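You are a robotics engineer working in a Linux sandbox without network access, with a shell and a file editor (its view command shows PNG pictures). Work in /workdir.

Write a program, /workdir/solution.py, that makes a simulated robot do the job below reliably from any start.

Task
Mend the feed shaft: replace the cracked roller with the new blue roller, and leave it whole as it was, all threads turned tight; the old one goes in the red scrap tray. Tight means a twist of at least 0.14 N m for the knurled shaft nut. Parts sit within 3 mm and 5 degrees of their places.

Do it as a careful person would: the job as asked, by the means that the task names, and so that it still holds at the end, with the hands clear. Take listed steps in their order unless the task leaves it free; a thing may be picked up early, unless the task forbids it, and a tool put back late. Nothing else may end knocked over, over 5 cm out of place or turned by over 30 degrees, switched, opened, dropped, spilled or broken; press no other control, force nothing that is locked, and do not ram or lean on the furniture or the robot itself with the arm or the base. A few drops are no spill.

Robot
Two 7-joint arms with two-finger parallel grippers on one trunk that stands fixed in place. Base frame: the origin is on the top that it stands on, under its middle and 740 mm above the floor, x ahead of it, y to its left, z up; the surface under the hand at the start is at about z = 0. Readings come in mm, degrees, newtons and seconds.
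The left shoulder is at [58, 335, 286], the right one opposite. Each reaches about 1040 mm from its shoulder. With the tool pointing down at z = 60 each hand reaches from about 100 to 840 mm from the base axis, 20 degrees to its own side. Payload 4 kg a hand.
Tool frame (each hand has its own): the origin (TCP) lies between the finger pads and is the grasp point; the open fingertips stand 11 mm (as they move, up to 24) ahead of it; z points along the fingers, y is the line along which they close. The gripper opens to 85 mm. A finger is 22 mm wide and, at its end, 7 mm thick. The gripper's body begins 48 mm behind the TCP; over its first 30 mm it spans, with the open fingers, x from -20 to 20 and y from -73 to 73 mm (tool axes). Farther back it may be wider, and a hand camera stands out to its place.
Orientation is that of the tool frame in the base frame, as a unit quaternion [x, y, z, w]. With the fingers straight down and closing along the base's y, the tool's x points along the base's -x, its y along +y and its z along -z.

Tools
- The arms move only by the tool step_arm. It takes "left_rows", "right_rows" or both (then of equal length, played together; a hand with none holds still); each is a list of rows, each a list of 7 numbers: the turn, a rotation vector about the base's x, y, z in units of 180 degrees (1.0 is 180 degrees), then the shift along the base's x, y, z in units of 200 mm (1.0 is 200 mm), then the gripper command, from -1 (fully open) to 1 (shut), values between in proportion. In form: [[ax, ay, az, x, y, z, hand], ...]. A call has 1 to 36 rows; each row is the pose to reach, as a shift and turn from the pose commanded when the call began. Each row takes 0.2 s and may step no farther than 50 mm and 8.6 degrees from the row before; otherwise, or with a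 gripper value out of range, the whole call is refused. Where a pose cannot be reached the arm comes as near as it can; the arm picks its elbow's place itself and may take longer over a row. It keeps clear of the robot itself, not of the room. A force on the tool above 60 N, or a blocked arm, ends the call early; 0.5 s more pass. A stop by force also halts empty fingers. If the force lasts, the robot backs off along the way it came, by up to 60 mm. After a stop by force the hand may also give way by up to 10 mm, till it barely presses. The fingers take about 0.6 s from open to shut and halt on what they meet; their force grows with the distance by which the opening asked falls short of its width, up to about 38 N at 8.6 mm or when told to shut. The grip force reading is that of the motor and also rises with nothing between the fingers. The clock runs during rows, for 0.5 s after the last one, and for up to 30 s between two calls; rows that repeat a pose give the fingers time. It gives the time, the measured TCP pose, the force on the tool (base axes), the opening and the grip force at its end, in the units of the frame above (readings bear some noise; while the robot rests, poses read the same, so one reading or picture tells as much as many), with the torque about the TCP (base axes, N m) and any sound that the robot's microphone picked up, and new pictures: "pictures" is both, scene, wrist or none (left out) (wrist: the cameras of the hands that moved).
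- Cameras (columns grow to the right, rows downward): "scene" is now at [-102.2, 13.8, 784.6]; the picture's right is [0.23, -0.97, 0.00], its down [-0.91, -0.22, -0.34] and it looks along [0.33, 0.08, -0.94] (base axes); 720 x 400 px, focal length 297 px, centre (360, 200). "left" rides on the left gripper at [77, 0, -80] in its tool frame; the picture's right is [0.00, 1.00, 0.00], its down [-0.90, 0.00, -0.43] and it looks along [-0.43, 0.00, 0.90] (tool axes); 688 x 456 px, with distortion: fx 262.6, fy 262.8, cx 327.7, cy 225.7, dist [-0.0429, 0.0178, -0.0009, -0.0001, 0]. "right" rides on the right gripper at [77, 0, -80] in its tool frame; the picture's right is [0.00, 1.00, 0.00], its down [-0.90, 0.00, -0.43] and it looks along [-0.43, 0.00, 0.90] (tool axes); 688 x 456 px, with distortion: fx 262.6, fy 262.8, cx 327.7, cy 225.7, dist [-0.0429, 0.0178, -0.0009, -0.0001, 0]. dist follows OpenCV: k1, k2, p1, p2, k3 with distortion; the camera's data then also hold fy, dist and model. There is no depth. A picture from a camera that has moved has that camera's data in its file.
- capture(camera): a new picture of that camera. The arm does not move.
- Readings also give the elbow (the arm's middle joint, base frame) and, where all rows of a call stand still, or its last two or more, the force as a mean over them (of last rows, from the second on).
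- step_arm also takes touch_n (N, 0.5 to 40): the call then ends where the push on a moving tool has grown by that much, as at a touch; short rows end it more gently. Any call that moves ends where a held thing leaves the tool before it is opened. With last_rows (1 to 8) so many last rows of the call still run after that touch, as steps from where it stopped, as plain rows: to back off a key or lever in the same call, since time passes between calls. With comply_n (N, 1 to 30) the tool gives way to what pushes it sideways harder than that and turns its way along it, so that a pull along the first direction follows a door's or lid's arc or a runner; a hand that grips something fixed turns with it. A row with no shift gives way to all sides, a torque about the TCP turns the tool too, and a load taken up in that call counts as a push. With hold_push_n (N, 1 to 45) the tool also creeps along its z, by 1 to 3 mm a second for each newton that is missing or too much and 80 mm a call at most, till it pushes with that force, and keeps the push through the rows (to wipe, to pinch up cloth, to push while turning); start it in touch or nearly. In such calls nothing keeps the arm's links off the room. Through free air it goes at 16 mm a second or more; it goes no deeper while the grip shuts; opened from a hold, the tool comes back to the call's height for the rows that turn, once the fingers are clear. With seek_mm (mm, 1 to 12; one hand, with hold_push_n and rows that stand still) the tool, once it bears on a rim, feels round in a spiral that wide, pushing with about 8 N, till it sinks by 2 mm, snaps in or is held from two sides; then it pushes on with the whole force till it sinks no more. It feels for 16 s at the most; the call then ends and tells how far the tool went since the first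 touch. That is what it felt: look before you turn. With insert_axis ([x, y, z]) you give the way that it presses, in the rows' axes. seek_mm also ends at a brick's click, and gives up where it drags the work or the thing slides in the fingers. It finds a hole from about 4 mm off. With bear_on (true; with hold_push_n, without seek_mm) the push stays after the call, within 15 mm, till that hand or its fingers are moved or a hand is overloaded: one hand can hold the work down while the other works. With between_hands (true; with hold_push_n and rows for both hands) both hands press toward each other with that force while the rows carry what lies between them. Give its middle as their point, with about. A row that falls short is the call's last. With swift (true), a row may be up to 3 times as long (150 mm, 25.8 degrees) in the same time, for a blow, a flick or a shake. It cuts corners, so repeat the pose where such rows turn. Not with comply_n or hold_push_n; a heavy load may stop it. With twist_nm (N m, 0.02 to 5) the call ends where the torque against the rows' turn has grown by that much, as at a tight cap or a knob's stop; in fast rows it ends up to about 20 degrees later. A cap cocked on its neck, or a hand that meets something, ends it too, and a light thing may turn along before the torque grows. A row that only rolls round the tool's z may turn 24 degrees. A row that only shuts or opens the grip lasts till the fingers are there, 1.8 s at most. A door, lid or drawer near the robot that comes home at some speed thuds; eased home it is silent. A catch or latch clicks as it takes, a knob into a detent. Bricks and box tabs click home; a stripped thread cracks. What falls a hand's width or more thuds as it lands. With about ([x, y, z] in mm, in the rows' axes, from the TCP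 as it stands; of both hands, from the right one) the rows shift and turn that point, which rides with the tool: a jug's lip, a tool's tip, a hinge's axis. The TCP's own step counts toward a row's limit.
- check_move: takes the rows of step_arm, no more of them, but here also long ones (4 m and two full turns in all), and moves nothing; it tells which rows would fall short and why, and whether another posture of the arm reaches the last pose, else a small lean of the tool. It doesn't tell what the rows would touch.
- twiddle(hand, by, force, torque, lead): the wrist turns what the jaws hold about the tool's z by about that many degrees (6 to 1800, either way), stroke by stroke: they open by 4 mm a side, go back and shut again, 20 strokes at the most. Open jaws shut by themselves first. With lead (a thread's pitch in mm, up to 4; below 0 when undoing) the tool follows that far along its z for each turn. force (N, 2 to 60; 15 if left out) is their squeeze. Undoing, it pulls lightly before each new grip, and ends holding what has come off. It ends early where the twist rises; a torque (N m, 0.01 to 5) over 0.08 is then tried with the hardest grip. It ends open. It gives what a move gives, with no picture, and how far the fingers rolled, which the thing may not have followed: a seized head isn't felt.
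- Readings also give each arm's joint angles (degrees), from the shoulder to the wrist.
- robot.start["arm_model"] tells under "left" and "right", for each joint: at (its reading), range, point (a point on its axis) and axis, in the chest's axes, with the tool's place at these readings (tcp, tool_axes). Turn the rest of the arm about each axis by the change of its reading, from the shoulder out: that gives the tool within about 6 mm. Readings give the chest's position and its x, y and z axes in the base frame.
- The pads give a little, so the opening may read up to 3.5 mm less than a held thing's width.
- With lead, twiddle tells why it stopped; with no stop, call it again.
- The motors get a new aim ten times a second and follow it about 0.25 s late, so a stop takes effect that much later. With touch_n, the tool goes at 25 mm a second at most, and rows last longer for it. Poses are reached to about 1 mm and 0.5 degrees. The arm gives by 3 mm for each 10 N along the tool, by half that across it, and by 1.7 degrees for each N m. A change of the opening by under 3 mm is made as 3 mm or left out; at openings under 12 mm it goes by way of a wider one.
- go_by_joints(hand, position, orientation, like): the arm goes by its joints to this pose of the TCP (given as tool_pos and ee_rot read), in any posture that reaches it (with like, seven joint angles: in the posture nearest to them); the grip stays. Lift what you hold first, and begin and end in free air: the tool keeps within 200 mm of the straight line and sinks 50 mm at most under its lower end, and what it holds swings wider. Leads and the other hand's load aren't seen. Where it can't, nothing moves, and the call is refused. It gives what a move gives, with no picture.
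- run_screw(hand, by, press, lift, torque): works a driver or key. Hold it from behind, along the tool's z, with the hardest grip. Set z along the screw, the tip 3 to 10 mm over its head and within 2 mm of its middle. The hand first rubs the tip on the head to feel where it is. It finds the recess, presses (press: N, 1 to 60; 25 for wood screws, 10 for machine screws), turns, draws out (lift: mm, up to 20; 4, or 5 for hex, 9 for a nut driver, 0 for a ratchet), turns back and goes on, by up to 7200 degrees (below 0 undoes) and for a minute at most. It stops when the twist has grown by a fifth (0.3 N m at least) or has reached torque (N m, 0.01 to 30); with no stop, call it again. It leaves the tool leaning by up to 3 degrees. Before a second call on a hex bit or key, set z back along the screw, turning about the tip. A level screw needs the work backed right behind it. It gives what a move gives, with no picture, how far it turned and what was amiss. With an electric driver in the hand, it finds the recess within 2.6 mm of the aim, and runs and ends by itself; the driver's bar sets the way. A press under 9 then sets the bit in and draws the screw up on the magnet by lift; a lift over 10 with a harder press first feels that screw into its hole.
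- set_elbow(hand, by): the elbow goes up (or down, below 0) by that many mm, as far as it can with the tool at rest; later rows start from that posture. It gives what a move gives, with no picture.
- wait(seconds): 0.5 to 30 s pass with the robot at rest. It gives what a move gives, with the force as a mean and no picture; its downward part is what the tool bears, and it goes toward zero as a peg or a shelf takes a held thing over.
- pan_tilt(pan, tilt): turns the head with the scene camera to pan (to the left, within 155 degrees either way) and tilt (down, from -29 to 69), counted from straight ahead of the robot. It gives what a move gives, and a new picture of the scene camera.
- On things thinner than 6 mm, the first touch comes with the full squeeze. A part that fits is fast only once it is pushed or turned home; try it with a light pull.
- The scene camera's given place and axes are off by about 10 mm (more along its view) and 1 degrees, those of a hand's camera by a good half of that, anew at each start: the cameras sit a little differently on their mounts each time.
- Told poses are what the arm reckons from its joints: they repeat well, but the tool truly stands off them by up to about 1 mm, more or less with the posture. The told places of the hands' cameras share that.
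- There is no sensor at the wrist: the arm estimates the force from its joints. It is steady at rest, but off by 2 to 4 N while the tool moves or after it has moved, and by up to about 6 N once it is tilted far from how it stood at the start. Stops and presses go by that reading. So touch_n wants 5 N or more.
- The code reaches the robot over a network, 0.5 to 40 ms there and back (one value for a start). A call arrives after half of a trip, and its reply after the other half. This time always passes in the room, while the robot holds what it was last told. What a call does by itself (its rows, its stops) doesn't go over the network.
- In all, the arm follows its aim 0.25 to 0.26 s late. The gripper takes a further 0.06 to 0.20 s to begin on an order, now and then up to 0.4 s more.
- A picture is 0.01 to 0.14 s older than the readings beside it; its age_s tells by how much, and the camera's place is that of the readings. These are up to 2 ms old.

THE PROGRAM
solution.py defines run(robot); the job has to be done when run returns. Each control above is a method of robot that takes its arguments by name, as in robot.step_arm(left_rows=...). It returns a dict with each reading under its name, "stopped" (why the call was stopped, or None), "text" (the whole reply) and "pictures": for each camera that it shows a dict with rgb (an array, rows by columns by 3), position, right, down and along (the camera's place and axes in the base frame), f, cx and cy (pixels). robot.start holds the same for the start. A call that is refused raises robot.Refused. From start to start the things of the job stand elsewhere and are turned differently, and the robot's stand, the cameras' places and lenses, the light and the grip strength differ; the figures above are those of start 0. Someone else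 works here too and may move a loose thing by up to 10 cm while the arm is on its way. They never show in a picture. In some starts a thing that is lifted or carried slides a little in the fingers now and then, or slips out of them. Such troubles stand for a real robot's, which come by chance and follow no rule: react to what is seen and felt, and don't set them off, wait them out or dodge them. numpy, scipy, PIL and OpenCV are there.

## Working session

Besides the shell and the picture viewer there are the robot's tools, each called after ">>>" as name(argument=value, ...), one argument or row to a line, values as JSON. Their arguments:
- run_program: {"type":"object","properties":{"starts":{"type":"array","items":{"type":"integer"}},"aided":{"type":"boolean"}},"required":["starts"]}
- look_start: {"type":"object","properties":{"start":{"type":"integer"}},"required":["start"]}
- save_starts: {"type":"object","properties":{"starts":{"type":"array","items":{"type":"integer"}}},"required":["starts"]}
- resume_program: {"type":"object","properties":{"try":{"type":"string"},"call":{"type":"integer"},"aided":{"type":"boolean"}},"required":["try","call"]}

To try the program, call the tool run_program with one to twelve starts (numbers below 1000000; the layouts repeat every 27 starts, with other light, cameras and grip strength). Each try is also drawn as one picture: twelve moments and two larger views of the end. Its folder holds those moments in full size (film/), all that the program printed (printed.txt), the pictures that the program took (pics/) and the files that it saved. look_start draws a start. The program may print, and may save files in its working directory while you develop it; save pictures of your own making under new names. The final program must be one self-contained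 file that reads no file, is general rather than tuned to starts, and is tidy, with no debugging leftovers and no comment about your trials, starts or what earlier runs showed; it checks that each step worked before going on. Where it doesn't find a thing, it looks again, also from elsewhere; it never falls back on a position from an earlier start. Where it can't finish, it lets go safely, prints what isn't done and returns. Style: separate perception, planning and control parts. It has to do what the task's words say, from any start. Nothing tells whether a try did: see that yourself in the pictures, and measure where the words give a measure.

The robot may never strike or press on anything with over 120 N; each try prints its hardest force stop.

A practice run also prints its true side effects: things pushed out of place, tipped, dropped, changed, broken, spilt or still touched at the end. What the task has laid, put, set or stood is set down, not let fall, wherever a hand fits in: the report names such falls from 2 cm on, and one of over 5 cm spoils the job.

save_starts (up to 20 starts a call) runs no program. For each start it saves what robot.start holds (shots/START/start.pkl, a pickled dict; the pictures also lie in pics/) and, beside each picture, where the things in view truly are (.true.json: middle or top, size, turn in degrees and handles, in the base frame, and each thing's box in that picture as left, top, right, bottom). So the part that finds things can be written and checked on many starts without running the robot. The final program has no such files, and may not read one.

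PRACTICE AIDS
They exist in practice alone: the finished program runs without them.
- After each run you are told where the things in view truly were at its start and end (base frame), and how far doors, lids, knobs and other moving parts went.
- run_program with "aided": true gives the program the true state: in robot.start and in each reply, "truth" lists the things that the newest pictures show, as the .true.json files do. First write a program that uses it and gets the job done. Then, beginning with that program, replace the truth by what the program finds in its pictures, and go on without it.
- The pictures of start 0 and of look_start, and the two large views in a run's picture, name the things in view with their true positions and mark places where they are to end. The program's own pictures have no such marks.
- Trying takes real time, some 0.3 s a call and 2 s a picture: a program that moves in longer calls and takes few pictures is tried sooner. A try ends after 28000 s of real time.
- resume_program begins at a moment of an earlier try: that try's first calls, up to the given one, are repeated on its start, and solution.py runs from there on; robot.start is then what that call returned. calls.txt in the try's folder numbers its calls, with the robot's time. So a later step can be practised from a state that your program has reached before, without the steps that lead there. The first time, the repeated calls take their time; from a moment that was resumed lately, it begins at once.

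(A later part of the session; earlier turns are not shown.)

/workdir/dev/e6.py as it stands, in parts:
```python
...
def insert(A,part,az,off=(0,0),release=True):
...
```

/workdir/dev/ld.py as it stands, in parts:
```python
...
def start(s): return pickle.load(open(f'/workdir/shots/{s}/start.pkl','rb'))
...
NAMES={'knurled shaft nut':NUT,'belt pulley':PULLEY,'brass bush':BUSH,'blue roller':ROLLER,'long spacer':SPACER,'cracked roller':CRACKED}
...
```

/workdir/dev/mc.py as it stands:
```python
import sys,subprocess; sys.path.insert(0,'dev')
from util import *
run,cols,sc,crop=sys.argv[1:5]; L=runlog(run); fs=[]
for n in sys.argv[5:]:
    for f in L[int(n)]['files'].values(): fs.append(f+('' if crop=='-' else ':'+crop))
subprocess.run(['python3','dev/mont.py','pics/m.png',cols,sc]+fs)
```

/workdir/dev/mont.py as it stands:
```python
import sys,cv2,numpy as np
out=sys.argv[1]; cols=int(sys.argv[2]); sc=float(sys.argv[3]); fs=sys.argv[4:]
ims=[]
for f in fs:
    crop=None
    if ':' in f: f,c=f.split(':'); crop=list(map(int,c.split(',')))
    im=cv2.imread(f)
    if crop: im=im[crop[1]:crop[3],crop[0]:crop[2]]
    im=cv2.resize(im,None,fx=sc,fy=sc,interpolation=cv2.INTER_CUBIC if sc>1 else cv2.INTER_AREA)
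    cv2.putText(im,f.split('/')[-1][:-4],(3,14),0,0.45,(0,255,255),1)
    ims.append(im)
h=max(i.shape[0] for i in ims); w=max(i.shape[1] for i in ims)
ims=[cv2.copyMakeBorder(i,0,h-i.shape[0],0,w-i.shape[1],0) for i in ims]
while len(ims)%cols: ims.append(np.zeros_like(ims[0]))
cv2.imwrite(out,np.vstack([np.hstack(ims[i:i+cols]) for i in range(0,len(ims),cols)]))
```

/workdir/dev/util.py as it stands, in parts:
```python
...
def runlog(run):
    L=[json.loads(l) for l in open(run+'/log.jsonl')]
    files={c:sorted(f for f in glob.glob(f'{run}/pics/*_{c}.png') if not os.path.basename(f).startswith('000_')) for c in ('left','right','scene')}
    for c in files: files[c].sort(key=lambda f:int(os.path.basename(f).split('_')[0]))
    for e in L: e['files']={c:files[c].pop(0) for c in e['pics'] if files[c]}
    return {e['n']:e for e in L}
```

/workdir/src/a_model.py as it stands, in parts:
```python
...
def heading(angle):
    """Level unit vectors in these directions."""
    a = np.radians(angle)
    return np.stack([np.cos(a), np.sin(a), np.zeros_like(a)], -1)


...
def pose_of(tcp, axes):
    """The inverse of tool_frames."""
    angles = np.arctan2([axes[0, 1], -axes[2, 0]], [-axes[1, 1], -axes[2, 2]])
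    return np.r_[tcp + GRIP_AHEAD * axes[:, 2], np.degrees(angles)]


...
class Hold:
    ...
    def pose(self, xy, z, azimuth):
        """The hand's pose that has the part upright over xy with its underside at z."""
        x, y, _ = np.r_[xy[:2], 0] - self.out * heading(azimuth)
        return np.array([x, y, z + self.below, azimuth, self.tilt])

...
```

```bash
cd /workdir && cat > dev/held.py <<'EOF'
exec(open('/workdir/dev/ld.py').read())
for run in sys.argv[1:]:
    L=util.runlog(run); print(run)
    for n,e in L.items():
        r=e['reply']
        if 'right_tool_pos' in r: last=r
        if e['call']=='capture' and 'truth' in r:
            h=e['kw']['camera']; R=Rotation.from_quat(last[h+'_ee_rot']).as_matrix(); pose=pose_of(np.array(last[h+'_tool_pos']),R)
            if last[h+'_finger_force']<10: continue
            T=[t for t in r['truth'] if t['name'] in NAMES and np.linalg.norm(np.array(t['centre'])-pose[:3])<25]
            for t in T[:2]:
                d=np.array(t['centre'])-pose[:3]; q=NAMES[t['name']]
                print(n,'%.0fs'%last['t'],e['stack'][-3:-1],t['name'],'out %.1f side %.1f below %.1f'%(d@heading(pose[3]),d@heading(pose[3]+90),q.height/2-d[2]),'tilt',t.get('tilt'),'hand tilt %.1f'%pose[4],'w',last[h+'_grip_width'],'f',last[h+'_finger_force'])
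EOF
python3 dev/held.py runs/009_start81 runs/009_start86 runs/009_start99 | cut -c1-150; python3 - <<'EOF'
import sys; sys.path.insert(0,'/workdir/dev')
import util
L=util.runlog('/workdir/runs/009_start81')
print(L[261]['reply'].get('truth') or L[262]['reply'].get('truth'))
for n in (219,220,221,222,264,265,266,267,287,288): print(n,L[n]['reply']['text'][:330].replace('\n',' / '), L[n]['reply']['right_wrist_force'])
EOF
```

```text
runs/009_start81
73 137s ['deliver', 'put'] knurled shaft nut out 0.6 side 0.0 below 10.6 tilt 0 hand tilt -0.0 w 27.7 f 34.3
92 158s ['deliver', 'put'] belt pulley out 0.9 side 0.6 below 10.3 tilt 0 hand tilt -0.1 w 32.8 f 35.7
111 178s ['deliver', 'put'] brass bush out 0.6 side -0.1 below 10.7 tilt 0 hand tilt -0.0 w 17.9 f 34.8
130 202s ['deliver', 'put'] blue roller out 0.9 side 0.4 below 13.2 tilt 0 hand tilt -0.2 w 28.8 f 34.4
151 234s ['deliver', 'put'] long spacer out 0.1 side -0.1 below 19.7 tilt 0 hand tilt 30.0 w 14.8 f 34.7
170 261s ['deliver', 'put'] cracked roller out 0.2 side -0.1 below 17.2 tilt 0 hand tilt 30.0 w 30.0 f 35.3
172 262s ['put', 'set_down'] cracked roller out 0.3 side 0.5 below 16.3 tilt 0 hand tilt 30.0 w 30.0 f 34.3
187 284s ['wrapped', 'grasp'] blue roller out 0.6 side -0.5 below 11.6 tilt 0 hand tilt 0.2 w 29.1 f 34.8
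192 288s ['deliver', 'put'] blue roller out 1.5 side 0.8 below 11.3 tilt 0 hand tilt 0.2 w 29.1 f 34.4
210 312s ['wrapped', 'grasp'] blue roller out 1.0 side 0.3 below 16.3 tilt 0 hand tilt 30.0 w 29.7 f 35.0
217 322s ['deliver', 'put'] blue roller out 1.4 side 0.1 below 16.0 tilt 0 hand tilt 29.8 w 29.7 f 34.7
235 373s ['wrapped', 'grasp'] long spacer out 0.9 side -0.2 below 19.5 tilt 0 hand tilt 30.2 w 15.7 f 35.3
240 378s ['deliver', 'put'] long spacer out 0.9 side -0.5 below 19.9 tilt 0 hand tilt 30.2 w 15.7 f 35.2
257 412s ['wrapped', 'grasp'] blue roller out -0.1 side 0.5 below 12.2 tilt 0 hand tilt 0.2 w 29.7 f 34.9
262 417s ['deliver', 'put'] blue roller out 0.1 side 0.2 below 12.1 tilt 0 hand tilt 0.3 w 29.7 f 35.0
273 461s ['deliver', 'put'] blue roller out -0.0 side -0.3 below 11.5 tilt 0 hand tilt 0.4 w 29.7 f 35.0
284 519s ['deliver', 'put'] blue roller out 0.1 side 0.2 below 11.7 tilt 0 hand tilt 0.2 w 29.7 f 34.5
300 548s ['wrapped', 'grasp'] brass bush out 0.4 side 0.3 below 10.9 tilt 0 hand tilt 0.1 w 16.8 f 35.5
305 553s ['deliver', 'put'] brass bush out -0.0 side 0.4 below 10.4 tilt 0 hand tilt 0.2 w 16.8 f 35.1
318 576s ['deliver', 'put'] brass bush out -0.3 side -0.6 below 10.3 tilt 5 hand tilt 0.1 w 16.8 f 34.5
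333 593s ['wrapped', 'grasp'] belt pulley out 1.1 side 0.4 below 9.1 tilt 0 hand tilt -0.1 w 33.9 f 34.9
338 598s ['deliver', 'put'] belt pulley out 0.2 side -0.5 below 9.5 tilt 0 hand tilt -0.1 w 33.9 f 34.5
353 620s ['wrapped', 'grasp'] knurled shaft nut out 0.6 side -0.0 below 10.1 tilt 0 hand tilt -0.0 w 27.2 f 34.7
358 624s ['deliver', 'put'] knurled shaft nut out 0.8 side -0.5 below 10.5 tilt 0 hand tilt -0.0 w 27.2 f 35.0
400 746s ['screw_on', '_tighten'] knurled shaft nut out 0.2 side 0.2 below 9.6 tilt 0 hand tilt 0.3 w 26.9 f 35.1
410 756s ['screw_on', '_tighten'] knurled shaft nut out -0.3 side 0.6 below 10.1 tilt 0 hand tilt 0.1 w 27.7 f 34.6
415 760s ['screw_on', '_tighten'] knurled shaft nut out -0.4 side 0.5 below 10.0 tilt 0 hand tilt 0.1 w 26.9 f 34.9
420 765s ['screw_on', '_tighten'] knurled shaft nut out -0.6 side 0.4 below 9.9 tilt 0 hand tilt -0.0 w 28.0 f 35.1
425 770s ['screw_on', '_tighten'] knurled shaft nut out -0.6 side 0.4 below 9.8 tilt 0 hand tilt -0.0 w 28.0 f 34.7
430 774s ['screw_on', '_tighten'] knurled shaft nut out -0.5 side 0.3 below 9.8 tilt 0 hand tilt -0.1 w 26.9 f 34.6
435 779s ['screw_on', '_tighten'] knurled shaft nut out -0.7 side 0.2 below 9.6 tilt 0 hand tilt -0.2 w 27.7 f 34.7
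440 783s ['screw_on', '_tighten'] knurled shaft nut out -0.8 side 0.1 below 9.6 tilt 0 hand tilt 0.0 w 28.0 f 34.7
445 788s ['screw_on', '_tighten'] knurled shaft nut out -0.7 side 0.1 below 9.4 tilt 0 hand tilt -0.2 w 26.9 f 35.0
450 792s ['screw_on', '_tighten'] knurled shaft nut out -0.1 side 0.0 below 9.3 tilt 0 hand tilt 0.1 w 28.0 f 34.9
455 797s ['screw_on', '_tighten'] knurled shaft nut out -0.2 side 0.0 below 9.3 tilt 0 hand tilt -0.0 w 28.0 f 34.6
460 802s ['screw_on', '_tighten'] knurled shaft nut out 0.2 side -0.1 below 9.3 tilt 0 hand tilt -0.0 w 26.9 f 34.6
465 807s ['screw_on', '_tighten'] knurled shaft nut out -1.2 side -0.1 below 9.5 tilt 0 hand tilt 0.1 w 28.0 f 34.5
runs/009_start86
68 140s ['deliver', 'put'] knurled shaft nut out -0.3 side 0.8 below 10.4 tilt 0 hand tilt -0.0 w 27.3 f 40.6
87 161s ['deliver', 'put'] belt pulley out 0.5 side 0.6 below 6.2 tilt 0 hand tilt -0.0 w 32.9 f 40.9
106 183s ['deliver', 'put'] brass bush out -0.4 side 0.2 below 11.3 tilt 0 hand tilt -0.1 w 16.7 f 40.4
127 208s ['deliver', 'put'] blue roller out 0.6 side -0.1 below 15.9 tilt 0 hand tilt 20.1 w 30.1 f 40.0
146 232s ['deliver', 'put'] long spacer out -0.6 side -0.2 below 19.9 tilt 0 hand tilt 29.8 w 14.9 f 40.4
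167 260s ['deliver', 'put'] cracked roller out 0.2 side -0.1 below 16.0 tilt 0 hand tilt 29.9 w 29.4 f 40.9
169 262s ['put', 'set_down'] cracked roller out 0.2 side -0.0 below 16.0 tilt 0 hand tilt 29.8 w 29.4 f 41.1
185 279s ['wrapped', 'grasp'] blue roller out 0.4 side 0.7 below 16.1 tilt 0 hand tilt 30.1 w 29.1 f 40.6
190 283s ['deliver', 'put'] blue roller out 0.2 side -0.0 below 15.6 tilt 0 hand tilt 30.0 w 29.1 f 40.6
207 314s ['wrapped', 'grasp'] long spacer out -0.1 side -0.4 below 20.0 tilt 0 hand tilt 30.0 w 14.9 f 40.8
212 319s ['deliver', 'put'] long spacer out -0.1 side 0.5 below 19.3 tilt 0 hand tilt 30.2 w 14.9 f 41.5
227 347s ['wrapped', 'grasp'] blue roller out -0.1 side 0.5 below 12.7 tilt 0 hand tilt -0.2 w 30.1 f 41.2
232 352s ['deliver', 'put'] blue roller out -0.5 side 0.6 below 12.0 tilt 0 hand tilt -0.3 w 30.1 f 40.6
247 377s ['wrapped', 'grasp'] brass bush out -0.5 side 0.2 below 14.0 tilt 0 hand tilt 19.9 w 17.7 f 41.3
252 382s ['deliver', 'put'] brass bush out -0.4 side 0.5 below 14.1 tilt 0 hand tilt 20.0 w 17.7 f 40.7
266 402s ['wrapped', 'grasp'] belt pulley out -0.0 side 0.4 below 9.8 tilt 0 hand tilt 0.3 w 33.5 f 40.6
271 407s ['deliver', 'put'] belt pulley out 0.1 side -0.1 below 10.3 tilt 0 hand tilt -0.0 w 33.5 f 40.9
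285 424s ['wrapped', 'grasp'] knurled shaft nut out 0.1 side 0.1 below 10.5 tilt 0 hand tilt 0.1 w 27.6 f 40.9
290 429s ['deliver', 'put'] knurled shaft nut out -0.0 side 0.7 below 10.4 tilt 0 hand tilt -0.0 w 27.6 f 40.6
326 534s ['screw_on', '_tighten'] belt pulley out -0.6 side 0.5 below 24.8 tilt 0 hand tilt -0.2 w 27.6 f 41.1
326 534s ['screw_on', '_tighten'] knurled shaft nut out -0.6 side 0.5 below 10.8 tilt 0 hand tilt -0.2 w 27.6 f 41.1
336 542s ['screw_on', '_tighten'] belt pulley out 0.1 side 0.7 below 24.0 tilt 0 hand tilt -0.1 w 27.6 f 41.3
336 542s ['screw_on', '_tighten'] knurled shaft nut out 0.1 side 0.7 below 10.0 tilt 0 hand tilt -0.1 w 27.6 f 41.3
341 546s ['screw_on', '_tighten'] belt pulley out -0.1 side 0.7 below 23.9 tilt 0 hand tilt 0.2 w 27.6 f 41.0
341 546s ['screw_on', '_tighten'] knurled shaft nut out -0.1 side 0.7 below 9.9 tilt 0 hand tilt 0.2 w 27.6 f 41.0
346 551s ['screw_on', '_tighten'] belt pulley out -0.1 side 0.6 below 23.8 tilt 0 hand tilt 0.2 w 27.6 f 41.6
346 551s ['screw_on', '_tighten'] knurled shaft nut out -0.1 side 0.6 below 9.8 tilt 0 hand tilt 0.2 w 27.6 f 41.6
351 555s ['screw_on', '_tighten'] belt pulley out -0.3 side 0.6 below 23.8 tilt 0 hand tilt 0.1 w 27.6 f 40.9
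351 555s ['screw_on', '_tighten'] knurled shaft nut out -0.3 side 0.6 below 9.8 tilt 0 hand tilt 0.1 w 27.6 f 40.9
356 560s ['screw_on', '_tighten'] belt pulley out -0.4 side 0.5 below 23.8 tilt 0 hand tilt 0.1 w 27.6 f 40.5
356 560s ['screw_on', '_tighten'] knurled shaft nut out -0.4 side 0.5 below 9.8 tilt 0 hand tilt 0.1 w 27.6 f 40.5
361 564s ['screw_on', '_tighten'] belt pulley out -0.4 side 0.4 below 23.7 tilt 0 hand tilt 0.1 w 27.6 f 40.9
361 564s ['screw_on', '_tighten'] knurled shaft nut out -0.4 side 0.4 below 9.7 tilt 0 hand tilt 0.1 w 27.6 f 40.9
366 569s ['screw_on', '_tighten'] belt pulley out -0.5 side 0.3 below 23.7 tilt 0 hand tilt 0.1 w 27.3 f 40.8
366 569s ['screw_on', '_tighten'] knurled shaft nut out -0.5 side 0.3 below 9.7 tilt 0 hand tilt 0.1 w 27.3 f 40.8
371 574s ['screw_on', '_tighten'] belt pulley out -0.5 side 0.2 below 23.7 tilt 0 hand tilt 0.2 w 27.3 f 40.6
371 574s ['screw_on', '_tighten'] knurled shaft nut out -0.5 side 0.2 below 9.7 tilt 0 hand tilt 0.2 w 27.3 f 40.6
376 578s ['screw_on', '_tighten'] belt pulley out -0.5 side 0.1 below 23.7 tilt 0 hand tilt 0.2 w 27.3 f 41.7
376 578s ['screw_on', '_tighten'] knurled shaft nut out -0.5 side 0.1 below 9.7 tilt 0 hand tilt 0.2 w 27.3 f 41.7
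381 582s ['screw_on', '_tighten'] belt pulley out -0.5 side -0.0 below 23.6 tilt 0 hand tilt 0.3 w 27.3 f 40.4
381 582s ['screw_on', '_tighten'] knurled shaft nut out -0.5 side -0.0 below 9.6 tilt 0 hand tilt 0.3 w 27.3 f 40.4
386 587s ['screw_on', '_tighten'] belt pulley out -0.6 side -0.1 below 23.6 tilt 0 hand tilt 0.3 w 27.3 f 40.4
386 587s ['screw_on', '_tighten'] knurled shaft nut out -0.6 side -0.1 below 9.6 tilt 0 hand tilt 0.3 w 27.3 f 40.4
391 592s ['screw_on', '_tighten'] belt pulley out -0.6 side -0.2 below 23.6 tilt 0 hand tilt 0.2 w 27.3 f 41.2
391 592s ['screw_on', '_tighten'] knurled shaft nut out -0.6 side -0.2 below 9.6 tilt 0 hand tilt 0.2 w 27.3 f 41.2
runs/009_start99
99 168s ['deliver', 'put'] knurled shaft nut out -0.2 side -0.5 below 10.8 tilt 0 hand tilt -0.1 w 27.3 f 41.7
121 192s ['deliver', 'put'] belt pulley out -0.4 side -0.7 below 10.7 tilt 0 hand tilt -0.1 w 33.5 f 42.0
140 212s ['deliver', 'put'] brass bush out 0.2 side -0.8 below 10.7 tilt 0 hand tilt -0.0 w 16.8 f 41.7
159 235s ['deliver', 'put'] blue roller out -0.4 side -0.2 below 13.2 tilt 0 hand tilt -0.0 w 29.6 f 42.8
178 259s ['deliver', 'put'] long spacer out -1.2 side -1.1 below 19.4 tilt 1 hand tilt 29.8 w 14.8 f 41.4
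198 286s ['deliver', 'put'] cracked roller out 0.0 side -0.8 below 15.8 tilt 0 hand tilt 30.0 w 30.0 f 42.0
200 288s ['put', 'set_down'] cracked roller out -0.1 side -1.4 below 15.6 tilt 0 hand tilt 29.9 w 30.0 f 41.9
218 311s ['wrapped', 'grasp'] blue roller out -0.6 side -1.3 below 16.3 tilt 0 hand tilt 30.1 w 30.0 f 42.1
223 316s ['deliver', 'put'] blue roller out -0.9 side -1.2 below 16.3 tilt 0 hand tilt 29.8 w 30.0 f 41.6
238 343s ['wrapped', 'grasp'] long spacer out -0.1 side -1.8 below 19.0 tilt 0 hand tilt 30.0 w 16.0 f 41.7
243 348s ['deliver', 'put'] long spacer out -0.6 side -0.7 below 18.5 tilt 0 hand tilt 30.1 w 16.0 f 41.9
258 386s ['wrapped', 'grasp'] blue roller out 0.4 side -1.1 below 12.7 tilt 0 hand tilt 0.3 w 29.2 f 42.0
263 391s ['deliver', 'put'] blue roller out -0.1 side -0.6 below 12.6 tilt 0 hand tilt 0.1 w 29.2 f 41.8
275 451s ['deliver', 'put'] blue roller out 0.2 side -0.5 below 12.7 tilt 0 hand tilt 0.1 w 29.2 f 42.1
292 505s ['wrapped', 'grasp'] brass bush out 0.9 side -0.5 below 10.2 tilt 0 hand tilt -0.3 w 16.8 f 41.4
297 509s ['deliver', 'put'] brass bush out 0.7 side 0.1 below 9.9 tilt 0 hand tilt -0.1 w 16.8 f 42.2
314 532s ['wrapped', 'grasp'] belt pulley out 0.3 side -0.7 below 9.5 tilt 0 hand tilt 0.2 w 32.8 f 41.7
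319 536s ['deliver', 'put'] belt pulley out 0.1 side 0.4 below 9.3 tilt 0 hand tilt 0.1 w 32.8 f 41.9
334 556s ['wrapped', 'grasp'] knurled shaft nut out 0.5 side -0.3 below 10.4 tilt 0 hand tilt -0.0 w 27.7 f 41.9
339 560s ['deliver', 'put'] knurled shaft nut out 0.1 side 0.1 below 10.9 tilt 0 hand tilt 0.0 w 27.7 f 41.4
409 692s ['screw_on', '_tighten'] belt pulley out 0.9 side -0.9 below 24.4 tilt 0 hand tilt -0.2 w 27.7 f 41.9
409 692s ['screw_on', '_tighten'] knurled shaft nut out 0.1 side -0.4 below 10.4 tilt 0 hand tilt -0.2 w 27.7 f 41.9
419 700s ['screw_on', '_tighten'] belt pulley out -1.3 side -0.8 below 23.1 tilt 0 hand tilt -0.3 w 27.7 f 41.5
419 700s ['screw_on', '_tighten'] knurled shaft nut out -1.6 side 0.1 below 9.1 tilt 0 hand tilt -0.3 w 27.7 f 41.5
424 705s ['screw_on', '_tighten'] belt pulley out -1.0 side -0.9 below 23.1 tilt 0 hand tilt -0.1 w 27.3 f 42.1
424 705s ['screw_on', '_tighten'] knurled shaft nut out -1.5 side -0.0 below 9.1 tilt 0 hand tilt -0.1 w 27.3 f 42.1
429 709s ['screw_on', '_tighten'] belt pulley out -0.8 side -0.8 below 23.1 tilt 0 hand tilt -0.1 w 27.3 f 42.1
429 709s ['screw_on', '_tighten'] knurled shaft nut out -1.5 side -0.0 below 9.1 tilt 0 hand tilt -0.1 w 27.3 f 42.1
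434 714s ['screw_on', '_tighten'] belt pulley out -0.7 side -1.0 below 23.4 tilt 0 hand tilt -0.1 w 27.3 f 41.6
434 714s ['screw_on', '_tighten'] knurled shaft nut out -1.5 side -0.4 below 9.4 tilt 0 hand tilt -0.1 w 27.3 f 41.6
439 718s ['screw_on', '_tighten'] belt pulley out -0.5 side -0.9 below 23.4 tilt 0 hand tilt -0.1 w 27.3 f 41.9
439 718s ['screw_on', '_tighten'] knurled shaft nut out -1.4 side -0.4 below 9.4 tilt 0 hand tilt -0.1 w 27.3 f 41.9
444 723s ['screw_on', '_tighten'] belt pulley out -0.3 side -0.9 below 23.4 tilt 0 hand tilt -0.2 w 27.3 f 41.3
444 723s ['screw_on', '_tighten'] knurled shaft nut out -1.3 side -0.6 below 9.4 tilt 0 hand tilt -0.2 w 27.3 f 41.3
449 727s ['screw_on', '_tighten'] belt pulley out -0.2 side -0.8 below 23.3 tilt 0 hand tilt -0.0 w 27.3 f 41.8
449 727s ['screw_on', '_tighten'] knurled shaft nut out -1.2 side -0.6 below 9.3 tilt 0 hand tilt -0.0 w 27.3 f 41.8
454 732s ['screw_on', '_tighten'] belt pulley out -0.1 side -0.7 below 23.0 tilt 0 hand tilt 0.1 w 27.3 f 41.3
454 732s ['screw_on', '_tighten'] knurled shaft nut out -1.1 side -0.7 below 9.0 tilt 0 hand tilt 0.1 w 27.3 f 41.3
459 736s ['screw_on', '_tighten'] belt pulley out -0.1 side -0.5 below 22.9 tilt 0 hand tilt -0.2 w 27.3 f 41.6
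459 736s ['screw_on', '_tighten'] knurled shaft nut out -1.1 side -0.7 below 8.9 tilt 0 hand tilt -0.2 w 27.3 f 41.6
464 741s ['screw_on', '_tighten'] belt pulley out -0.0 side -0.3 below 22.9 tilt 0 hand tilt -0.4 w 27.3 f 41.8
464 741s ['screw_on', '_tighten'] knurled shaft nut out -1.0 side -0.7 below 8.9 tilt 0 hand tilt -0.4 w 27.3 f 41.8
469 745s ['screw_on', '_tighten'] belt pulley out 0.1 side -0.1 below 22.9 tilt 0 hand tilt -0.2 w 27.3 f 42.2
469 745s ['screw_on', '_tighten'] knurled shaft nut out -0.8 side -0.6 below 8.9 tilt 0 hand tilt -0.2 w 27.3 f 42.2
474 750s ['screw_on', '_tighten'] belt pulley out -0.0 side 0.0 below 23.0 tilt 0 hand tilt -0.2 w 27.3 f 42.0
474 750s ['screw_on', '_tighten'] knurled shaft nut out -0.8 side -0.6 below 9.0 tilt 0 hand tilt -0.2 w 27.3 f 42.0
[{'name': 'drive gear', 'centre': [151.0, 127.0, 41.0], 'size': [42.0, 42.0, 10.0], 'yaw': -86.0, 'tilt': 0, 'foot_top_z': [36.0, 46.0]}, {'name': 'blue roller', 'centre': [151.0, 127.0, 74.0], 'size': [30.0, 30.0, 24.0], 'yaw': 152.0, 'tilt': 0, 'foot_top_z': [62.0, 86.0]}, {'name': 'long spacer', 'centre': [164.0, 127.0, 103.0], 'size': [16.0, 16.0, 34.0], 'yaw': 155.0, 'tilt': 0, 'foot_top_z': [86.0, 120.0]}, {'name': 'blue roller', 'centre': [152.0, 128.0, 229.0], 'size': [30.0, 30.0, 24.0], 'yaw': -86.0, 'tilt': 0, 'foot_top_z': [217.0, 241.0]}, {'name': 'brass bush', 'centre': [216.0, 268.0, 7.0], 'size': [18.0, 18.0, 14.0], 'yaw': -66.0, 'tilt': 0, 'foot_top_z': [0.0, 14.0]}, {'name': 'belt pulley', 'centre': [244.0, 59.0, 6.0], 'size': [34.0, 34.0, 12.0], 'yaw': -76.0, 'tilt': 0, 'foot_top_z': [0.0, 12.0]}, {'name': 'knurled shaft nut', 'centre': [251.0, 195.0, 6.0], 'size': [28.0, 28.0, 12.0], 'yaw': -4.0, 'tilt': 0, 'foot_top_z': [0.0, 12.0]}, {'name': 'cracked roller', 'centre':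 [212.0, -156.0, 16.0], 'size': [30.0, 30.0, 24.0], 'yaw': -86.0, 'tilt': 0, 'foot_top_z': [4.0, 28.0]}, {'name': 'feed scrap', 'top': [212.0, -159.0, 4.0], 'size': [124.0, 94.0], 'yaw': -86.0}, {'name': 'leaflet', 'centre': [454.0, 252.0, 133.0], 'size': [420.0, 193.0, 265.0], 'yaw': -86.0, 'tilt': 0, 'foot_top_z': [0.0, 265.0]}, {'name': 'red scrap tray', 'centre': [212.0, -159.0, 15.0], 'size': [130.0, 100.0, 30.0], 'yaw': -86.0, 'tilt': 0, 'foot_top_z': [0.0, 30.0]}]
219 t: 324.7 / left_tool_pos: [-338.3, 558.8, 346.5] / left_ee_rot: [0.939, 0.345, 0.0, 0.002] / left_wrist_force: [0.8, 2.2, -2.2] / left_moment: [-0.1, 0.13, -0.04] / left_grip_width: 85.1 / left_finger_force: 0.1 / left_joint angles: [-13.5, -43.7, 89.8, 75.6, 44.6, 100.6, 73.0] / left_elbow: [-221.0, 274.8, 594.1] / right_tool_pos: [159.9, 129.1, [2.6, 0.6, 0.4]
220 t: 341.9 / left_tool_pos: [-338.3, 558.8, 346.5] / left_ee_rot: [0.939, 0.345, 0.0, 0.002] / left_wrist_force: [0.8, 2.3, -2.2] / left_mean force: [0.77, 2.28, -2.16] / left_moment: [-0.11, 0.13, -0.03] / left_grip_width: 85.1 / left_finger_force: 0.0 / left_joint angles: [-13.5, -43.7, 89.8, 75.6, 44.6, 100.7, 73.0] / left_elbow: [-221.0, 274.8, [4.8, 2.1, 8.1]
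221 t: 347.2 / left_tool_pos: [-338.3, 558.8, 346.5] / left_ee_rot: [0.939, 0.345, 0.0, 0.002] / left_wrist_force: [0.7, 2.2, -2.2] / left_mean force: [0.76, 2.29, -2.17] / left_moment: [-0.09, 0.12, -0.04] / left_grip_width: 85.1 / left_finger_force: 0.0 / left_joint angles: [-13.5, -43.7, 89.8, 75.6, 44.6, 100.7, 73.0] / left_elbow: [-221.0, 274.8, [3.2, 1.0, 2.3]
222 t: 359.4 / left_tool_pos: [-338.3, 558.9, 346.5] / left_ee_rot: [0.939, 0.345, 0.0, 0.002] / left_wrist_force: [0.7, 2.2, -2.3] / left_mean force: [0.73, 2.18, -2.24] / left_moment: [-0.1, 0.11, -0.05] / left_grip_width: 85.1 / left_finger_force: 0.0 / left_joint angles: [-13.5, -43.7, 89.8, 75.6, 44.6, 100.7, 73.0] / left_elbow: [-221.0, 274.8,  [1.8, 2.0, 1.3]
264 t: 419.5 / left_tool_pos: [-338.3, 558.8, 346.5] / left_ee_rot: [0.939, 0.345, 0.0, 0.002] / left_wrist_force: [0.7, 2.0, -2.3] / left_moment: [-0.09, 0.1, -0.03] / left_grip_width: 85.1 / left_finger_force: 0.0 / left_joint angles: [-13.5, -43.7, 89.8, 75.6, 44.6, 100.7, 73.0] / left_elbow: [-221.0, 274.8, 594.1] / right_tool_pos: [152.2, 127.8, [0.1, 0.5, 2.1]
265 t: 423.4 / left_tool_pos: [-338.3, 558.8, 346.5] / left_ee_rot: [0.939, 0.345, 0.0, 0.002] / left_wrist_force: [0.7, 2.1, -2.3] / left_mean force: [0.68, 2.09, -2.35] / left_moment: [-0.1, 0.1, -0.03] / left_grip_width: 85.1 / left_finger_force: 0.0 / left_joint angles: [-13.5, -43.7, 89.8, 75.6, 44.6, 100.7, 73.0] / left_elbow: [-221.0, 274.8, 5 [1.0, 1.1, 2.4]
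266 t: 440.5 / left_tool_pos: [-338.3, 558.8, 346.5] / left_ee_rot: [0.939, 0.345, 0.0, 0.002] / left_wrist_force: [0.5, 2.2, -2.5] / left_mean force: [0.66, 2.12, -2.37] / left_moment: [-0.14, 0.08, -0.04] / left_grip_width: 85.1 / left_finger_force: 0.1 / left_joint angles: [-13.5, -43.7, 89.8, 75.6, 44.6, 100.7, 73.0] / left_elbow: [-221.0, 274.8, [0.7, -3.6, 10.2]
267 t: 457.3 / left_tool_pos: [-338.3, 558.8, 346.5] / left_ee_rot: [0.939, 0.345, 0.0, 0.002] / left_wrist_force: [0.7, 2.1, -2.3] / left_mean force: [0.67, 2.15, -2.32] / left_moment: [-0.12, 0.12, -0.05] / left_grip_width: 85.1 / left_finger_force: 0.1 / left_joint angles: [-13.5, -43.7, 89.8, 75.6, 44.6, 100.7, 73.0] / left_elbow: [-221.0, 274.8, [-2.6, 3.7, 7.4]
287 t: 526.4 / left_tool_pos: [-338.3, 558.8, 346.5] / left_ee_rot: [0.939, 0.345, 0.0, 0.002] / left_wrist_force: [0.7, 2.0, -2.3] / left_mean force: [0.71, 2.1, -2.29] / left_moment: [-0.09, 0.14, -0.07] / left_grip_width: 85.1 / left_finger_force: 0.2 / left_joint angles: [-13.5, -43.8, 89.7, 75.6, 44.7, 100.7, 73.0] / left_elbow: [-221.0, 274.8,  [2.7, 0.9, 2.0]
288 t: 537.2 / left_tool_pos: [-338.3, 558.8, 346.5] / left_ee_rot: [0.939, 0.345, 0.0, 0.002] / left_wrist_force: [0.7, 2.1, -2.4] / left_mean force: [0.71, 2.11, -2.32] / left_moment: [-0.11, 0.12, -0.07] / left_grip_width: 85.1 / left_finger_force: 0.1 / left_joint angles: [-13.5, -43.8, 89.7, 75.6, 44.7, 100.7, 73.0] / left_elbow: [-221.0, 274.8, [1.8, 1.5, 2.4]
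```

```bash
cd /workdir && python3 dev/mc.py runs/009_start81 4 1.5 220,170,440,400 210 217 235 240 257 262 300 305 333 338 353 358 && echo ok
```

```text
ok
```

View /workdir/pics/m.png

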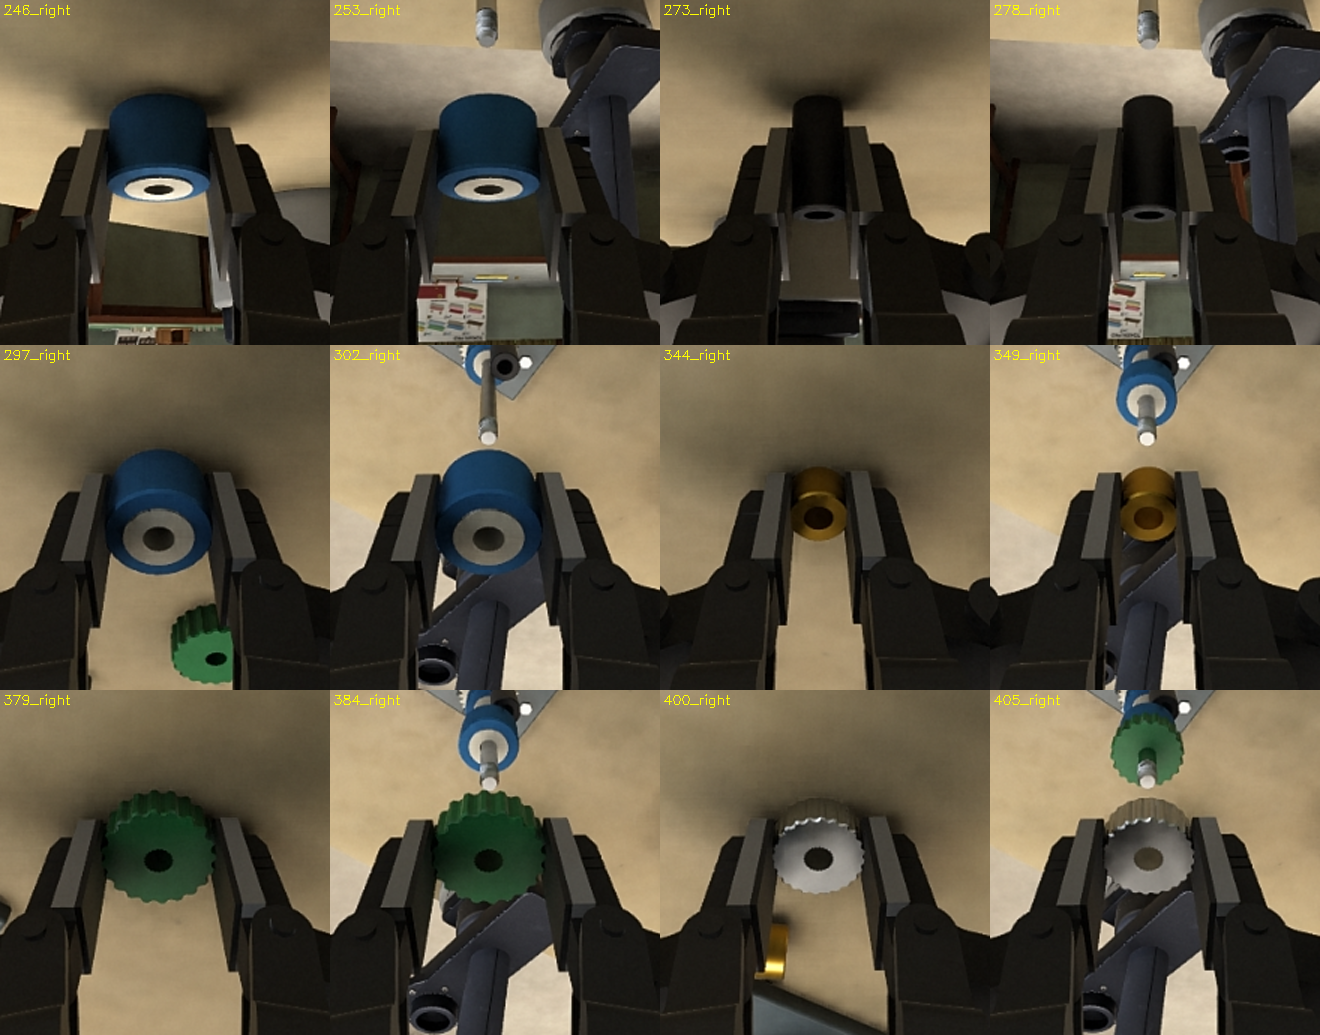

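```bash
cd /workdir && python3 - <<'EOF'
import sys; sys.path.insert(0,'/workdir/dev')
import util
for s in (81,86,99):
    L=util.runlog(f'/workdir/runs/009_start{s}')
    for n,e in L.items():
        if 'seek_mm' in e['kw']:
            r=e['reply']; t=[l for l in r['text'].split('\n') if not l.startswith(('left_','right_','t:','chest','head'))]
            print(s,n,e['kw']['seek_mm'],'%.0fs'%(r['t']-L[n-1]['reply']['t']),' / '.join(t)[:260])
EOF
```

```text
81 220 4 17s right joints allow a turn about the tool's z of: [150.0, -290.0] / the right tool went since the first touch: [-0.5, 0.0, 0.0]
81 221 4 5s right joints allow a turn about the tool's z of: [150.0, -290.0] / the right tool went since the first touch: [-1.7, -1.1, -13.1] / stopped in row 3 (right hand): it sank and bears again, or is held from two sides; the commanded pose is now the measured one
81 222 2 12s right joints allow a turn about the tool's z of: [160.0, -280.0] / the right tool went since the first touch: [0.7, -0.2, -80.1]
81 244 4 6s right joints allow a turn about the tool's z of: [150.0, -290.0] / the right tool went since the first touch: [4.9, -2.1, -13.2] / stopped in row 3 (right hand): it sank and bears again, or is held from two sides; the commanded pose is now the measured one
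81 245 2 12s right joints allow a turn about the tool's z of: [160.0, -280.0] / the right tool went since the first touch: [1.7, -0.5, -79.7]
81 265 4 4s right joints allow a turn about the tool's z of: [170.0, -270.0] / the right tool went since the first touch: [-0.2, -0.4, -12.5] / stopped in row 3 (right hand): it sank and bears again, or is held from two sides; the commanded pose is now the measured one
81 266 2 17s right joints allow a turn about the tool's z of: [170.0, -270.0] / the right tool went since the first touch: [0.0, -0.1, 0.0]
81 267 2 17s right joints allow a turn about the tool's z of: [170.0, -270.0] / the right tool went since the first touch: [0.1, -0.3, 0.0]
81 276 2 17s right joints allow a turn about the tool's z of: [170.0, -270.0] / the right tool went since the first touch: [0.0, 0.1, 0.0]
81 277 2 17s right joints allow a turn about the tool's z of: [170.0, -270.0] / the right tool went since the first touch: [-0.8, -0.4, 0.0]
81 278 2 17s right joints allow a turn about the tool's z of: [170.0, -270.0] / the right tool went since the first touch: [-0.2, -0.1, -0.1]
81 287 4 5s right joints allow a turn about the tool's z of: [170.0, -270.0] / the right tool went since the first touch: [-0.2, -1.4, -13.0] / stopped in row 3 (right hand): it sank and bears again, or is held from two sides; the commanded pose is now the measured one
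81 288 2 11s right joints allow a turn about the tool's z of: [170.0, -270.0] / the right tool went since the first touch: [-0.7, 0.2, -49.0] / stopped in row 3 (right hand): it sank and bears again, or is held from two sides; the commanded pose is now the measured one
81 308 4 8s right joints allow a turn about the tool's z of: [170.0, -270.0] / the right tool went since the first touch: [3.1, 3.8, -13.8] / stopped in row 3 (right hand): it sank and bears again, or is held from two sides; the commanded pose is now the measured one
81 309 2 4s right joints allow a turn about the tool's z of: [170.0, -270.0] / the right tool went since the first touch: [0.2, 0.9, -24.5] / stopped in row 3 (right hand): it sank and bears again, or is held from two sides; the commanded pose is now the measured one
81 341 4 4s right joints allow a turn about the tool's z of: [170.0, -270.0] / the right tool went since the first touch: [-1.2, -2.0, -13.0] / stopped in row 3 (right hand): it sank and bears again, or is held from two sides; the commanded pose is now the measured one
81 342 2 4s right joints allow a turn about the tool's z of: [170.0, -270.0] / the right tool went since the first touch: [0.3, 0.5, -25.1] / stopped in row 3 (right hand): it sank and bears again, or is held from two sides; the commanded pose is now the measured one
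81 361 4 17s right joints allow a turn about the tool's z of: [170.0, -270.0] / the right tool went since the first touch: [0.4, -0.1, -1.8]
86 193 2 11s left joints allow a turn about the tool's z of: [320.0, -200.0] / the left tool went since the first touch: [-0.8, -0.1, -79.8]
86 215 2 11s left joints allow a turn about the tool's z of: [260.0, -110.0] / the left tool went since the first touch: [-0.1, 0.3, -79.9]
86 235 4 3s left joints allow a turn about the tool's z of: [180.0, -170.0] / the left tool went since the first touch: [0.1, 0.7, -12.7] / stopped in row 3 (left hand): it sank and bears again, or is held from two sides; the commanded pose is now the measured one
86 236 2 9s left joints allow a turn about the tool's z of: [190.0, -230.0] / the left tool went since the first touch: [-0.1, 0.8, -49.0] / stopped in row 3 (left hand): it sank and bears again, or is held from two sides; the commanded pose is now the measured one
86 255 2 5s left joints allow a turn about the tool's z of: [270.0, -160.0] / the left tool went since the first touch: [-0.4, -0.1, -25.0] / stopped in row 3 (left hand): it sank and bears again, or is held from two sides; the commanded pose is now the measured one
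99 226 4 10s left joints allow a turn about the tool's z of: [360.0, -80.0] / the left tool went since the first touch: [-1.2, 0.4, -80.0]
99 246 4 23s left joints allow a turn about the tool's z of: [360.0, -90.0] / the left tool went since the first touch: [-2.3, -0.5, -79.9]
99 266 2 17s left joints allow a turn about the tool's z of: [180.0, -60.0] / the left tool went since the first touch: [-0.1, 0.3, 0.0]
99 267 2 17s left joints allow a turn about the tool's z of: [180.0, -60.0] / the left tool went since the first touch: [0.0, -0.1, 0.0]
99 268 2 17s left joints allow a turn about the tool's z of: [180.0, -60.0] / the left tool went since the first touch: [-0.1, 0.2, 0.0]
99 278 4 4s left joints allow a turn about the tool's z of: [180.0, -60.0] / the left tool went since the first touch: [-0.4, -0.9, -13.1] / stopped in row 3 (left hand): it sank and bears again, or is held from two sides; the commanded pose is now the measured one
99 279 2 17s left joints allow a turn about the tool's z of: [180.0, -60.0] / the left tool went since the first touch: [-0.1, 0.4, 0.0]
99 280 2 17s left joints allow a turn about the tool's z of: [160.0, -60.0] / the left tool went since the first touch: [-0.9, -1.5, -17.7] / stopped in row 3 (left hand): it sank and bears again, or is held from two sides; the commanded pose is now the measured one
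99 300 4 7s left joints allow a turn about the tool's z of: [170.0, -60.0] / the left tool went since the first touch: [1.0, 2.0, -38.1] / stopped in row 3 (left hand): it sank and bears again, or is held from two sides; the commanded pose is now the measured one
99 322 2 3s left joints allow a turn about the tool's z of: [170.0, -60.0] / the left tool went since the first touch: [0.4, -0.4, -11.3] / stopped in row 3 (left hand): it sank and bears again, or is held from two sides; the commanded pose is now the measured one
```

```bash
cd /workdir && cat > dev/x1.py <<'EOF'
import numpy as np
from scipy.spatial.transform import Rotation as Rot
np.set_printoptions(suppress=True,precision=1,linewidth=200)
H='right'; SEAT=120
def run(robot):
    S={'r':robot.start}
    R0=Rot.from_quat(robot.start[H+'_ee_rot']); p0=np.array(robot.start[H+'_tool_pos'])
    def pos(): return np.array(S['r'][H+'_tool_pos'])-p0+[0,0,SEAT]
    def F(): return np.array(S['r'][H+'_wrist_force'])
    def go(rows,**kw):
        S['r']=robot.step_arm(**{H+'_rows':[list(map(float,r)) for r in rows]},**kw); return S['r']
    def line(d,step,turn=np.zeros(3)):
        d=np.array(d,float); n=max(1,int(np.ceil(np.linalg.norm(d)/step)),int(np.ceil(np.linalg.norm(turn)/7)))
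        return [[*(turn*(i+1)/n/180),*(d*(i+1)/n/200),1] for i in range(n)]
    def goto(t):
        if pos()[2]<170: go(line([0,0,173-pos()[2]],10))
        for k in range(3):
            e=np.array(t)-pos(); turn=(R0*Rot.from_quat(S['r'][H+'_ee_rot']).inv()).as_rotvec(degrees=True)
            if np.abs(e).max()<0.3 and np.abs(turn).max()<0.5: break
            go(line(e*(1 if k==0 else .7),5,turn*(np.abs(turn).max()>0.5)))
    def down(n,d=12,step=2): return go(line([0,0,-d],step),touch_n=n)['stopped']
    def through(): return pos()[2]<165
    still=[[0,0,0,0,0,0,1]]
    def press(): go(still*8,hold_push_n=25)
    def rollpress(n):
        a=[6,12,18,12,6,0,-6,-12,-18,-12,-6,0]
        return lambda: go([[0,0,x/180,0,0,0,1] for x in a],hold_push_n=n)
    def seek(w): return lambda: go(still*3,hold_push_n=8,seek_mm=w,insert_axis=[0,0,-1])
    def comply(): go(line([0,0,-6],0.6),comply_n=2)
    def rock():
        a=np.radians(np.arange(1,17)*45); go([[2*np.cos(x)/180,2*np.sin(x)/180,0,0,0,0,1] for x in a]+still,hold_push_n=6,about=[0,0,-29])
    goto([0,0,172])
    for name,off in [(None,o) for o in [(0,0),(.5,0),(-.5,0),(0,.5),(0,-.5),(1,0),(-1,0),(0,1),(0,-1)]]:
        goto([*off,172]); a=pos(); down(6); print('plain',off,a,'->',pos(),F(),through(),'t',S['r']['t'])
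    for name,fn in [('press',press),('roll6',rollpress(6)),('seek4',seek(4)),('comply',comply),('rock',rock)]:
        for off in [(1.3,0),(-1.3,0),(0,1.3),(0,-1.3)]:
            goto([*off,172]); down(6); a=pos(); t=S['r']['t']
            if through(): print(name,off,'went',a); continue
            try: fn()
            except robot.Refused as e: print(e)
            print(name,off,a,'->',pos(),F(),through(),'dt %.0f'%(S['r']['t']-t),'w',S['r'][H+'_grip_width'])
    r=robot.capture(camera=H); print([t for t in r['truth'] if 'blue' in t['name']],pos(),p0)
EOF
cp dev/x1.py solution.py
```

```text
(no output)
```

>>> resume_program(
  try="009_start81",
  call=124,
  aided=true,
)

```text
start 81: the program ran to its end; ended at 408 s after 159 calls; force stops 0; side effects: vr feed upper is still touched; picture: runs/010_start81/film.png
truly, at the start (base frame, mm): drive gear middle [151.0, 127.0, 41.0], turned -86.0 degrees; blue roller middle [81.0, 168.0, 12.0], turned -177.0 degrees; long spacer middle [151.0, 127.0, 103.0], turned -86.0 degrees; blue roller middle [151.0, 127.0, 132.0], turned -86.0 degrees; belt pulley middle [151.0, 127.0, 164.0], turned -86.0 degrees; knurled shaft nut middle [151.0, 127.0, 177.0], turned -86.0 degrees; cracked roller middle [151.0, 127.0, 74.0], turned -86.0 degrees; feed scrap top [212.0, -159.0, 4.0], turned -86.0 degrees; leaflet middle [454.0, 252.0, 133.0], turned -86.0 degrees; red scrap tray middle [212.0, -159.0, 15.0], turned -86.0 degrees
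truly, at the end (base frame, mm): drive gear middle [151.0, 127.0, 41.0], turned -86.0 degrees; blue roller middle [81.0, 168.0, 12.0], turned -177.0 degrees; long spacer middle [151.0, 127.0, 103.0], turned -86.0 degrees; blue roller middle [151.0, 127.0, 169.0], turned -85.0 degrees; brass bush middle [216.0, 268.0, 7.0], turned -66.0 degrees; belt pulley middle [244.0, 59.0, 6.0], turned -76.0 degrees; knurled shaft nut middle [251.0, 195.0, 6.0], turned -4.0 degrees; cracked roller middle [151.0, 127.0, 74.0], turned -86.0 degrees; feed scrap top [212.0, -159.0, 4.0], turned -86.0 degrees; leaflet middle [454.0, 252.0, 133.0], turned -86.0 degrees; red scrap tray middle [212.0, -159.0, 15.0], turned -86.0 degrees
5
plain (1, 0) [  0.7   0.  171.9] -> [  0.8   0.1 169.2] [0.  1.1 0.4] False t 218.4
plain (-1, 0) [ -0.7   0.2 171.7] -> [ -0.5   0.1 169.3] [ 3.4  2.1 -0.8] False t 222.7
plain (0, 1) [ -0.4   0.6 172.9] -> [ -0.1   0.8 170.8] [ 1.1 -0.8 -1.5] False t 226.9
plain (0, -1) [ -0.3  -0.7 171.5] -> [ -0.3  -0.5 169. ] [ 1.3  1.3 -0.4] False t 230.6
press (1.3, 0) [  0.9  -0.1 169.2] -> [  0.9   0.  169.2] [-2.7 -6.3 25.5] False dt 2 w 28.8
press (-1.3, 0) [  0.7  -0.3 169.2] -> [  0.7  -0.2 169.2] [ 0.9 -5.2 24.3] False dt 2 w 28.8
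press (0, 1.3) [ -0.3   0.8 169.1] -> [ -0.2   0.7 169.1] [  2.5 -10.1  24.6] False dt 2 w 28.8
press (0, -1.3) [ -0.1  -0.6 168.4] -> [ -0.2  -0.3 125.9] [1.6 3.5 3.5] True dt 2 w 28.8
roll6 (1.3, 0) [  0.5  -0.2 169. ] -> [  0.3   0.2 168.9] [-4.1  0.6  6.4] False dt 3 w 28.8
roll6 (-1.3, 0) [ -0.6   0.3 169.1] -> [ -0.4  -0.1 161.8] [5.6 1.4 4.6] True dt 3 w 28.8
roll6 (0, 1.3) [ -0.5   0.5 170.6] -> [ -0.2   0.6 164. ] [ 1.3 -3.6  3.8] True dt 3 w 28.8
roll6 (0, -1.3) [ -0.1  -0.8 169. ] -> [  0.1  -0.3 163.9] [1.5 5.  3.7] True dt 3 w 28.8
seek4 (1.3, 0) [  0.5   0.  169.9] -> [  0.1  -1.  169. ] [0.6 3.3 0.1] False dt 6 w 28.8
seek4 (-1.3, 0) [ -0.6   0.  168.9] -> [  0.4  -0.1 120.2] [0.6 1.3 3.7] True dt 13 w 28.8
seek4 (0, 1.3) [ -0.1   0.9 170.8] -> [  0.1  -0.4 120.2] [1.9 2.5 1.8] True dt 11 w 28.8
seek4 (0, -1.3) [  0.   -0.6 169. ] -> [ -0.3   0.1 120.1] [4.4 0.8 2.4] True dt 11 w 28.8
comply (1.3, 0) [  0.7   0.  169. ] -> [  0.7  -0.1 169. ] [1.1 2.1 3. ] False dt 2 w 28.8
comply (-1.3, 0) [ -0.8   0.4 169.1] -> [ -0.8   0.3 169. ] [ 5.3 -0.6  4.6] False dt 2 w 28.8
comply (0, 1.3) [ -0.4   0.6 169.2] -> [ -0.3   0.7 168.7] [ 2.3 -1.8  2.9] False dt 2 w 28.8
comply (0, -1.3) [ -0.1  -0.8 169. ] -> [ -0.1  -0.9 169. ] [0.9 4.2 3.8] False dt 3 w 28.8
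rock (1.3, 0) [  0.4  -0.5 169. ] -> [  0.2  -0.2 155. ] [-0.3  3.5  2.8] True dt 4 w 28.8
rock (-1.3, 0) [ -0.7   0.  169. ] -> [ -0.2  -0.1 158.1] [4.5 0.3 3. ] True dt 4 w 28.8
rock (0, 1.3) [ -0.5   0.8 170.2] -> [ -0.2   0.6 162.5] [ 3.1 -5.8  5.4] True dt 4 w 28.8
rock (0, -1.3) [  0.1  -0.7 169.1] -> [  0.   -0.6 157.3] [1.4 4.  0.3] True dt 4 w 28.8
[{'name': 'blue roller', 'centre': [81.0, 168.0, 12.0], 'size': [30.0, 30.0, 24.0], 'yaw': -177.0, 'tilt': 0, 'foot_top_z': [0.0, 24.0]}, {'name': 'blue roller', 'centre': [151.0, 127.0, 169.0], 'size': [30.0, 30.0, 24.0], 'yaw': -85.0, 'tilt': 0, 'foot_top_z': [157.0, 181.0]}] [  0.   -0.6 157.3] [151.7 127.6 148.6]
```

```bash
cd /workdir && head -6 runs/010_start81/printed.txt; python3 - <<'EOF'
s=open('/workdir/dev/x1.py').read()
a=s.index("    for name,off in [(None"); b=s.index("    r=robot.capture")
s=s[:a]+'''    def mix(t,roll,n):
        def f():
            a=np.radians(np.arange(1,17)*45); go([[t*np.cos(x)/180,t*np.sin(x)/180,roll*np.sin(x/2)/180,0,0,0,1] for x in a]+still,hold_push_n=n,about=[0,0,-29])
        return f
    for name,fn in [('rock',rock),('mix2/8',mix(2,8,6)),('mix1.2/8',mix(1.2,8,6))]:
        for off in [(1.5,0),(1.1,1.1),(0,1.5),(-1.1,1.1),(-1.5,0),(-1.1,-1.1),(0,-1.5),(1.1,-1.1)]:
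            goto([0,0,173]); go(line([*off,0],5)); down(6); a=pos(); t=S['r']['t']
            if through(): print(name,off,'went',a); continue
            fn()
            print(name,off,a,'->',pos(),F(),through(),'dt %.0f'%(S['r']['t']-t),'w',S['r'][H+'_grip_width'])
'''+s[b:]
open('/workdir/solution.py','w').write(s)
EOF
```

```text
plain (0, 0) [  0.1   0.2 171.7] -> [ -0.2   0.  160.1] [1.6 1.2 1.7] True t 200.9
plain (0.5, 0) [  0.6   0.  172. ] -> [  0.6  -0.1 169. ] [ 1.1  1.8 -0.1] False t 204.7
plain (-0.5, 0) [ -0.3  -0.1 172.1] -> [ -0.2  -0.2 169. ] [1.3 0.4 1.4] False t 208.3
plain (0, 0.5) [ -0.2   0.5 172.5] -> [ -0.2   0.4 169.2] [ 2.  -0.3  2.1] False t 212.6
plain (0, -0.5) [ -0.3  -0.4 171.7] -> [ -0.3  -0.7 169. ] [2.1 0.  2.9] False t 215.5
plain (1, 0) [  0.7   0.  171.9] -> [  0.8   0.1 169.2] [0.  1.1 0.4] False t 218.4
```

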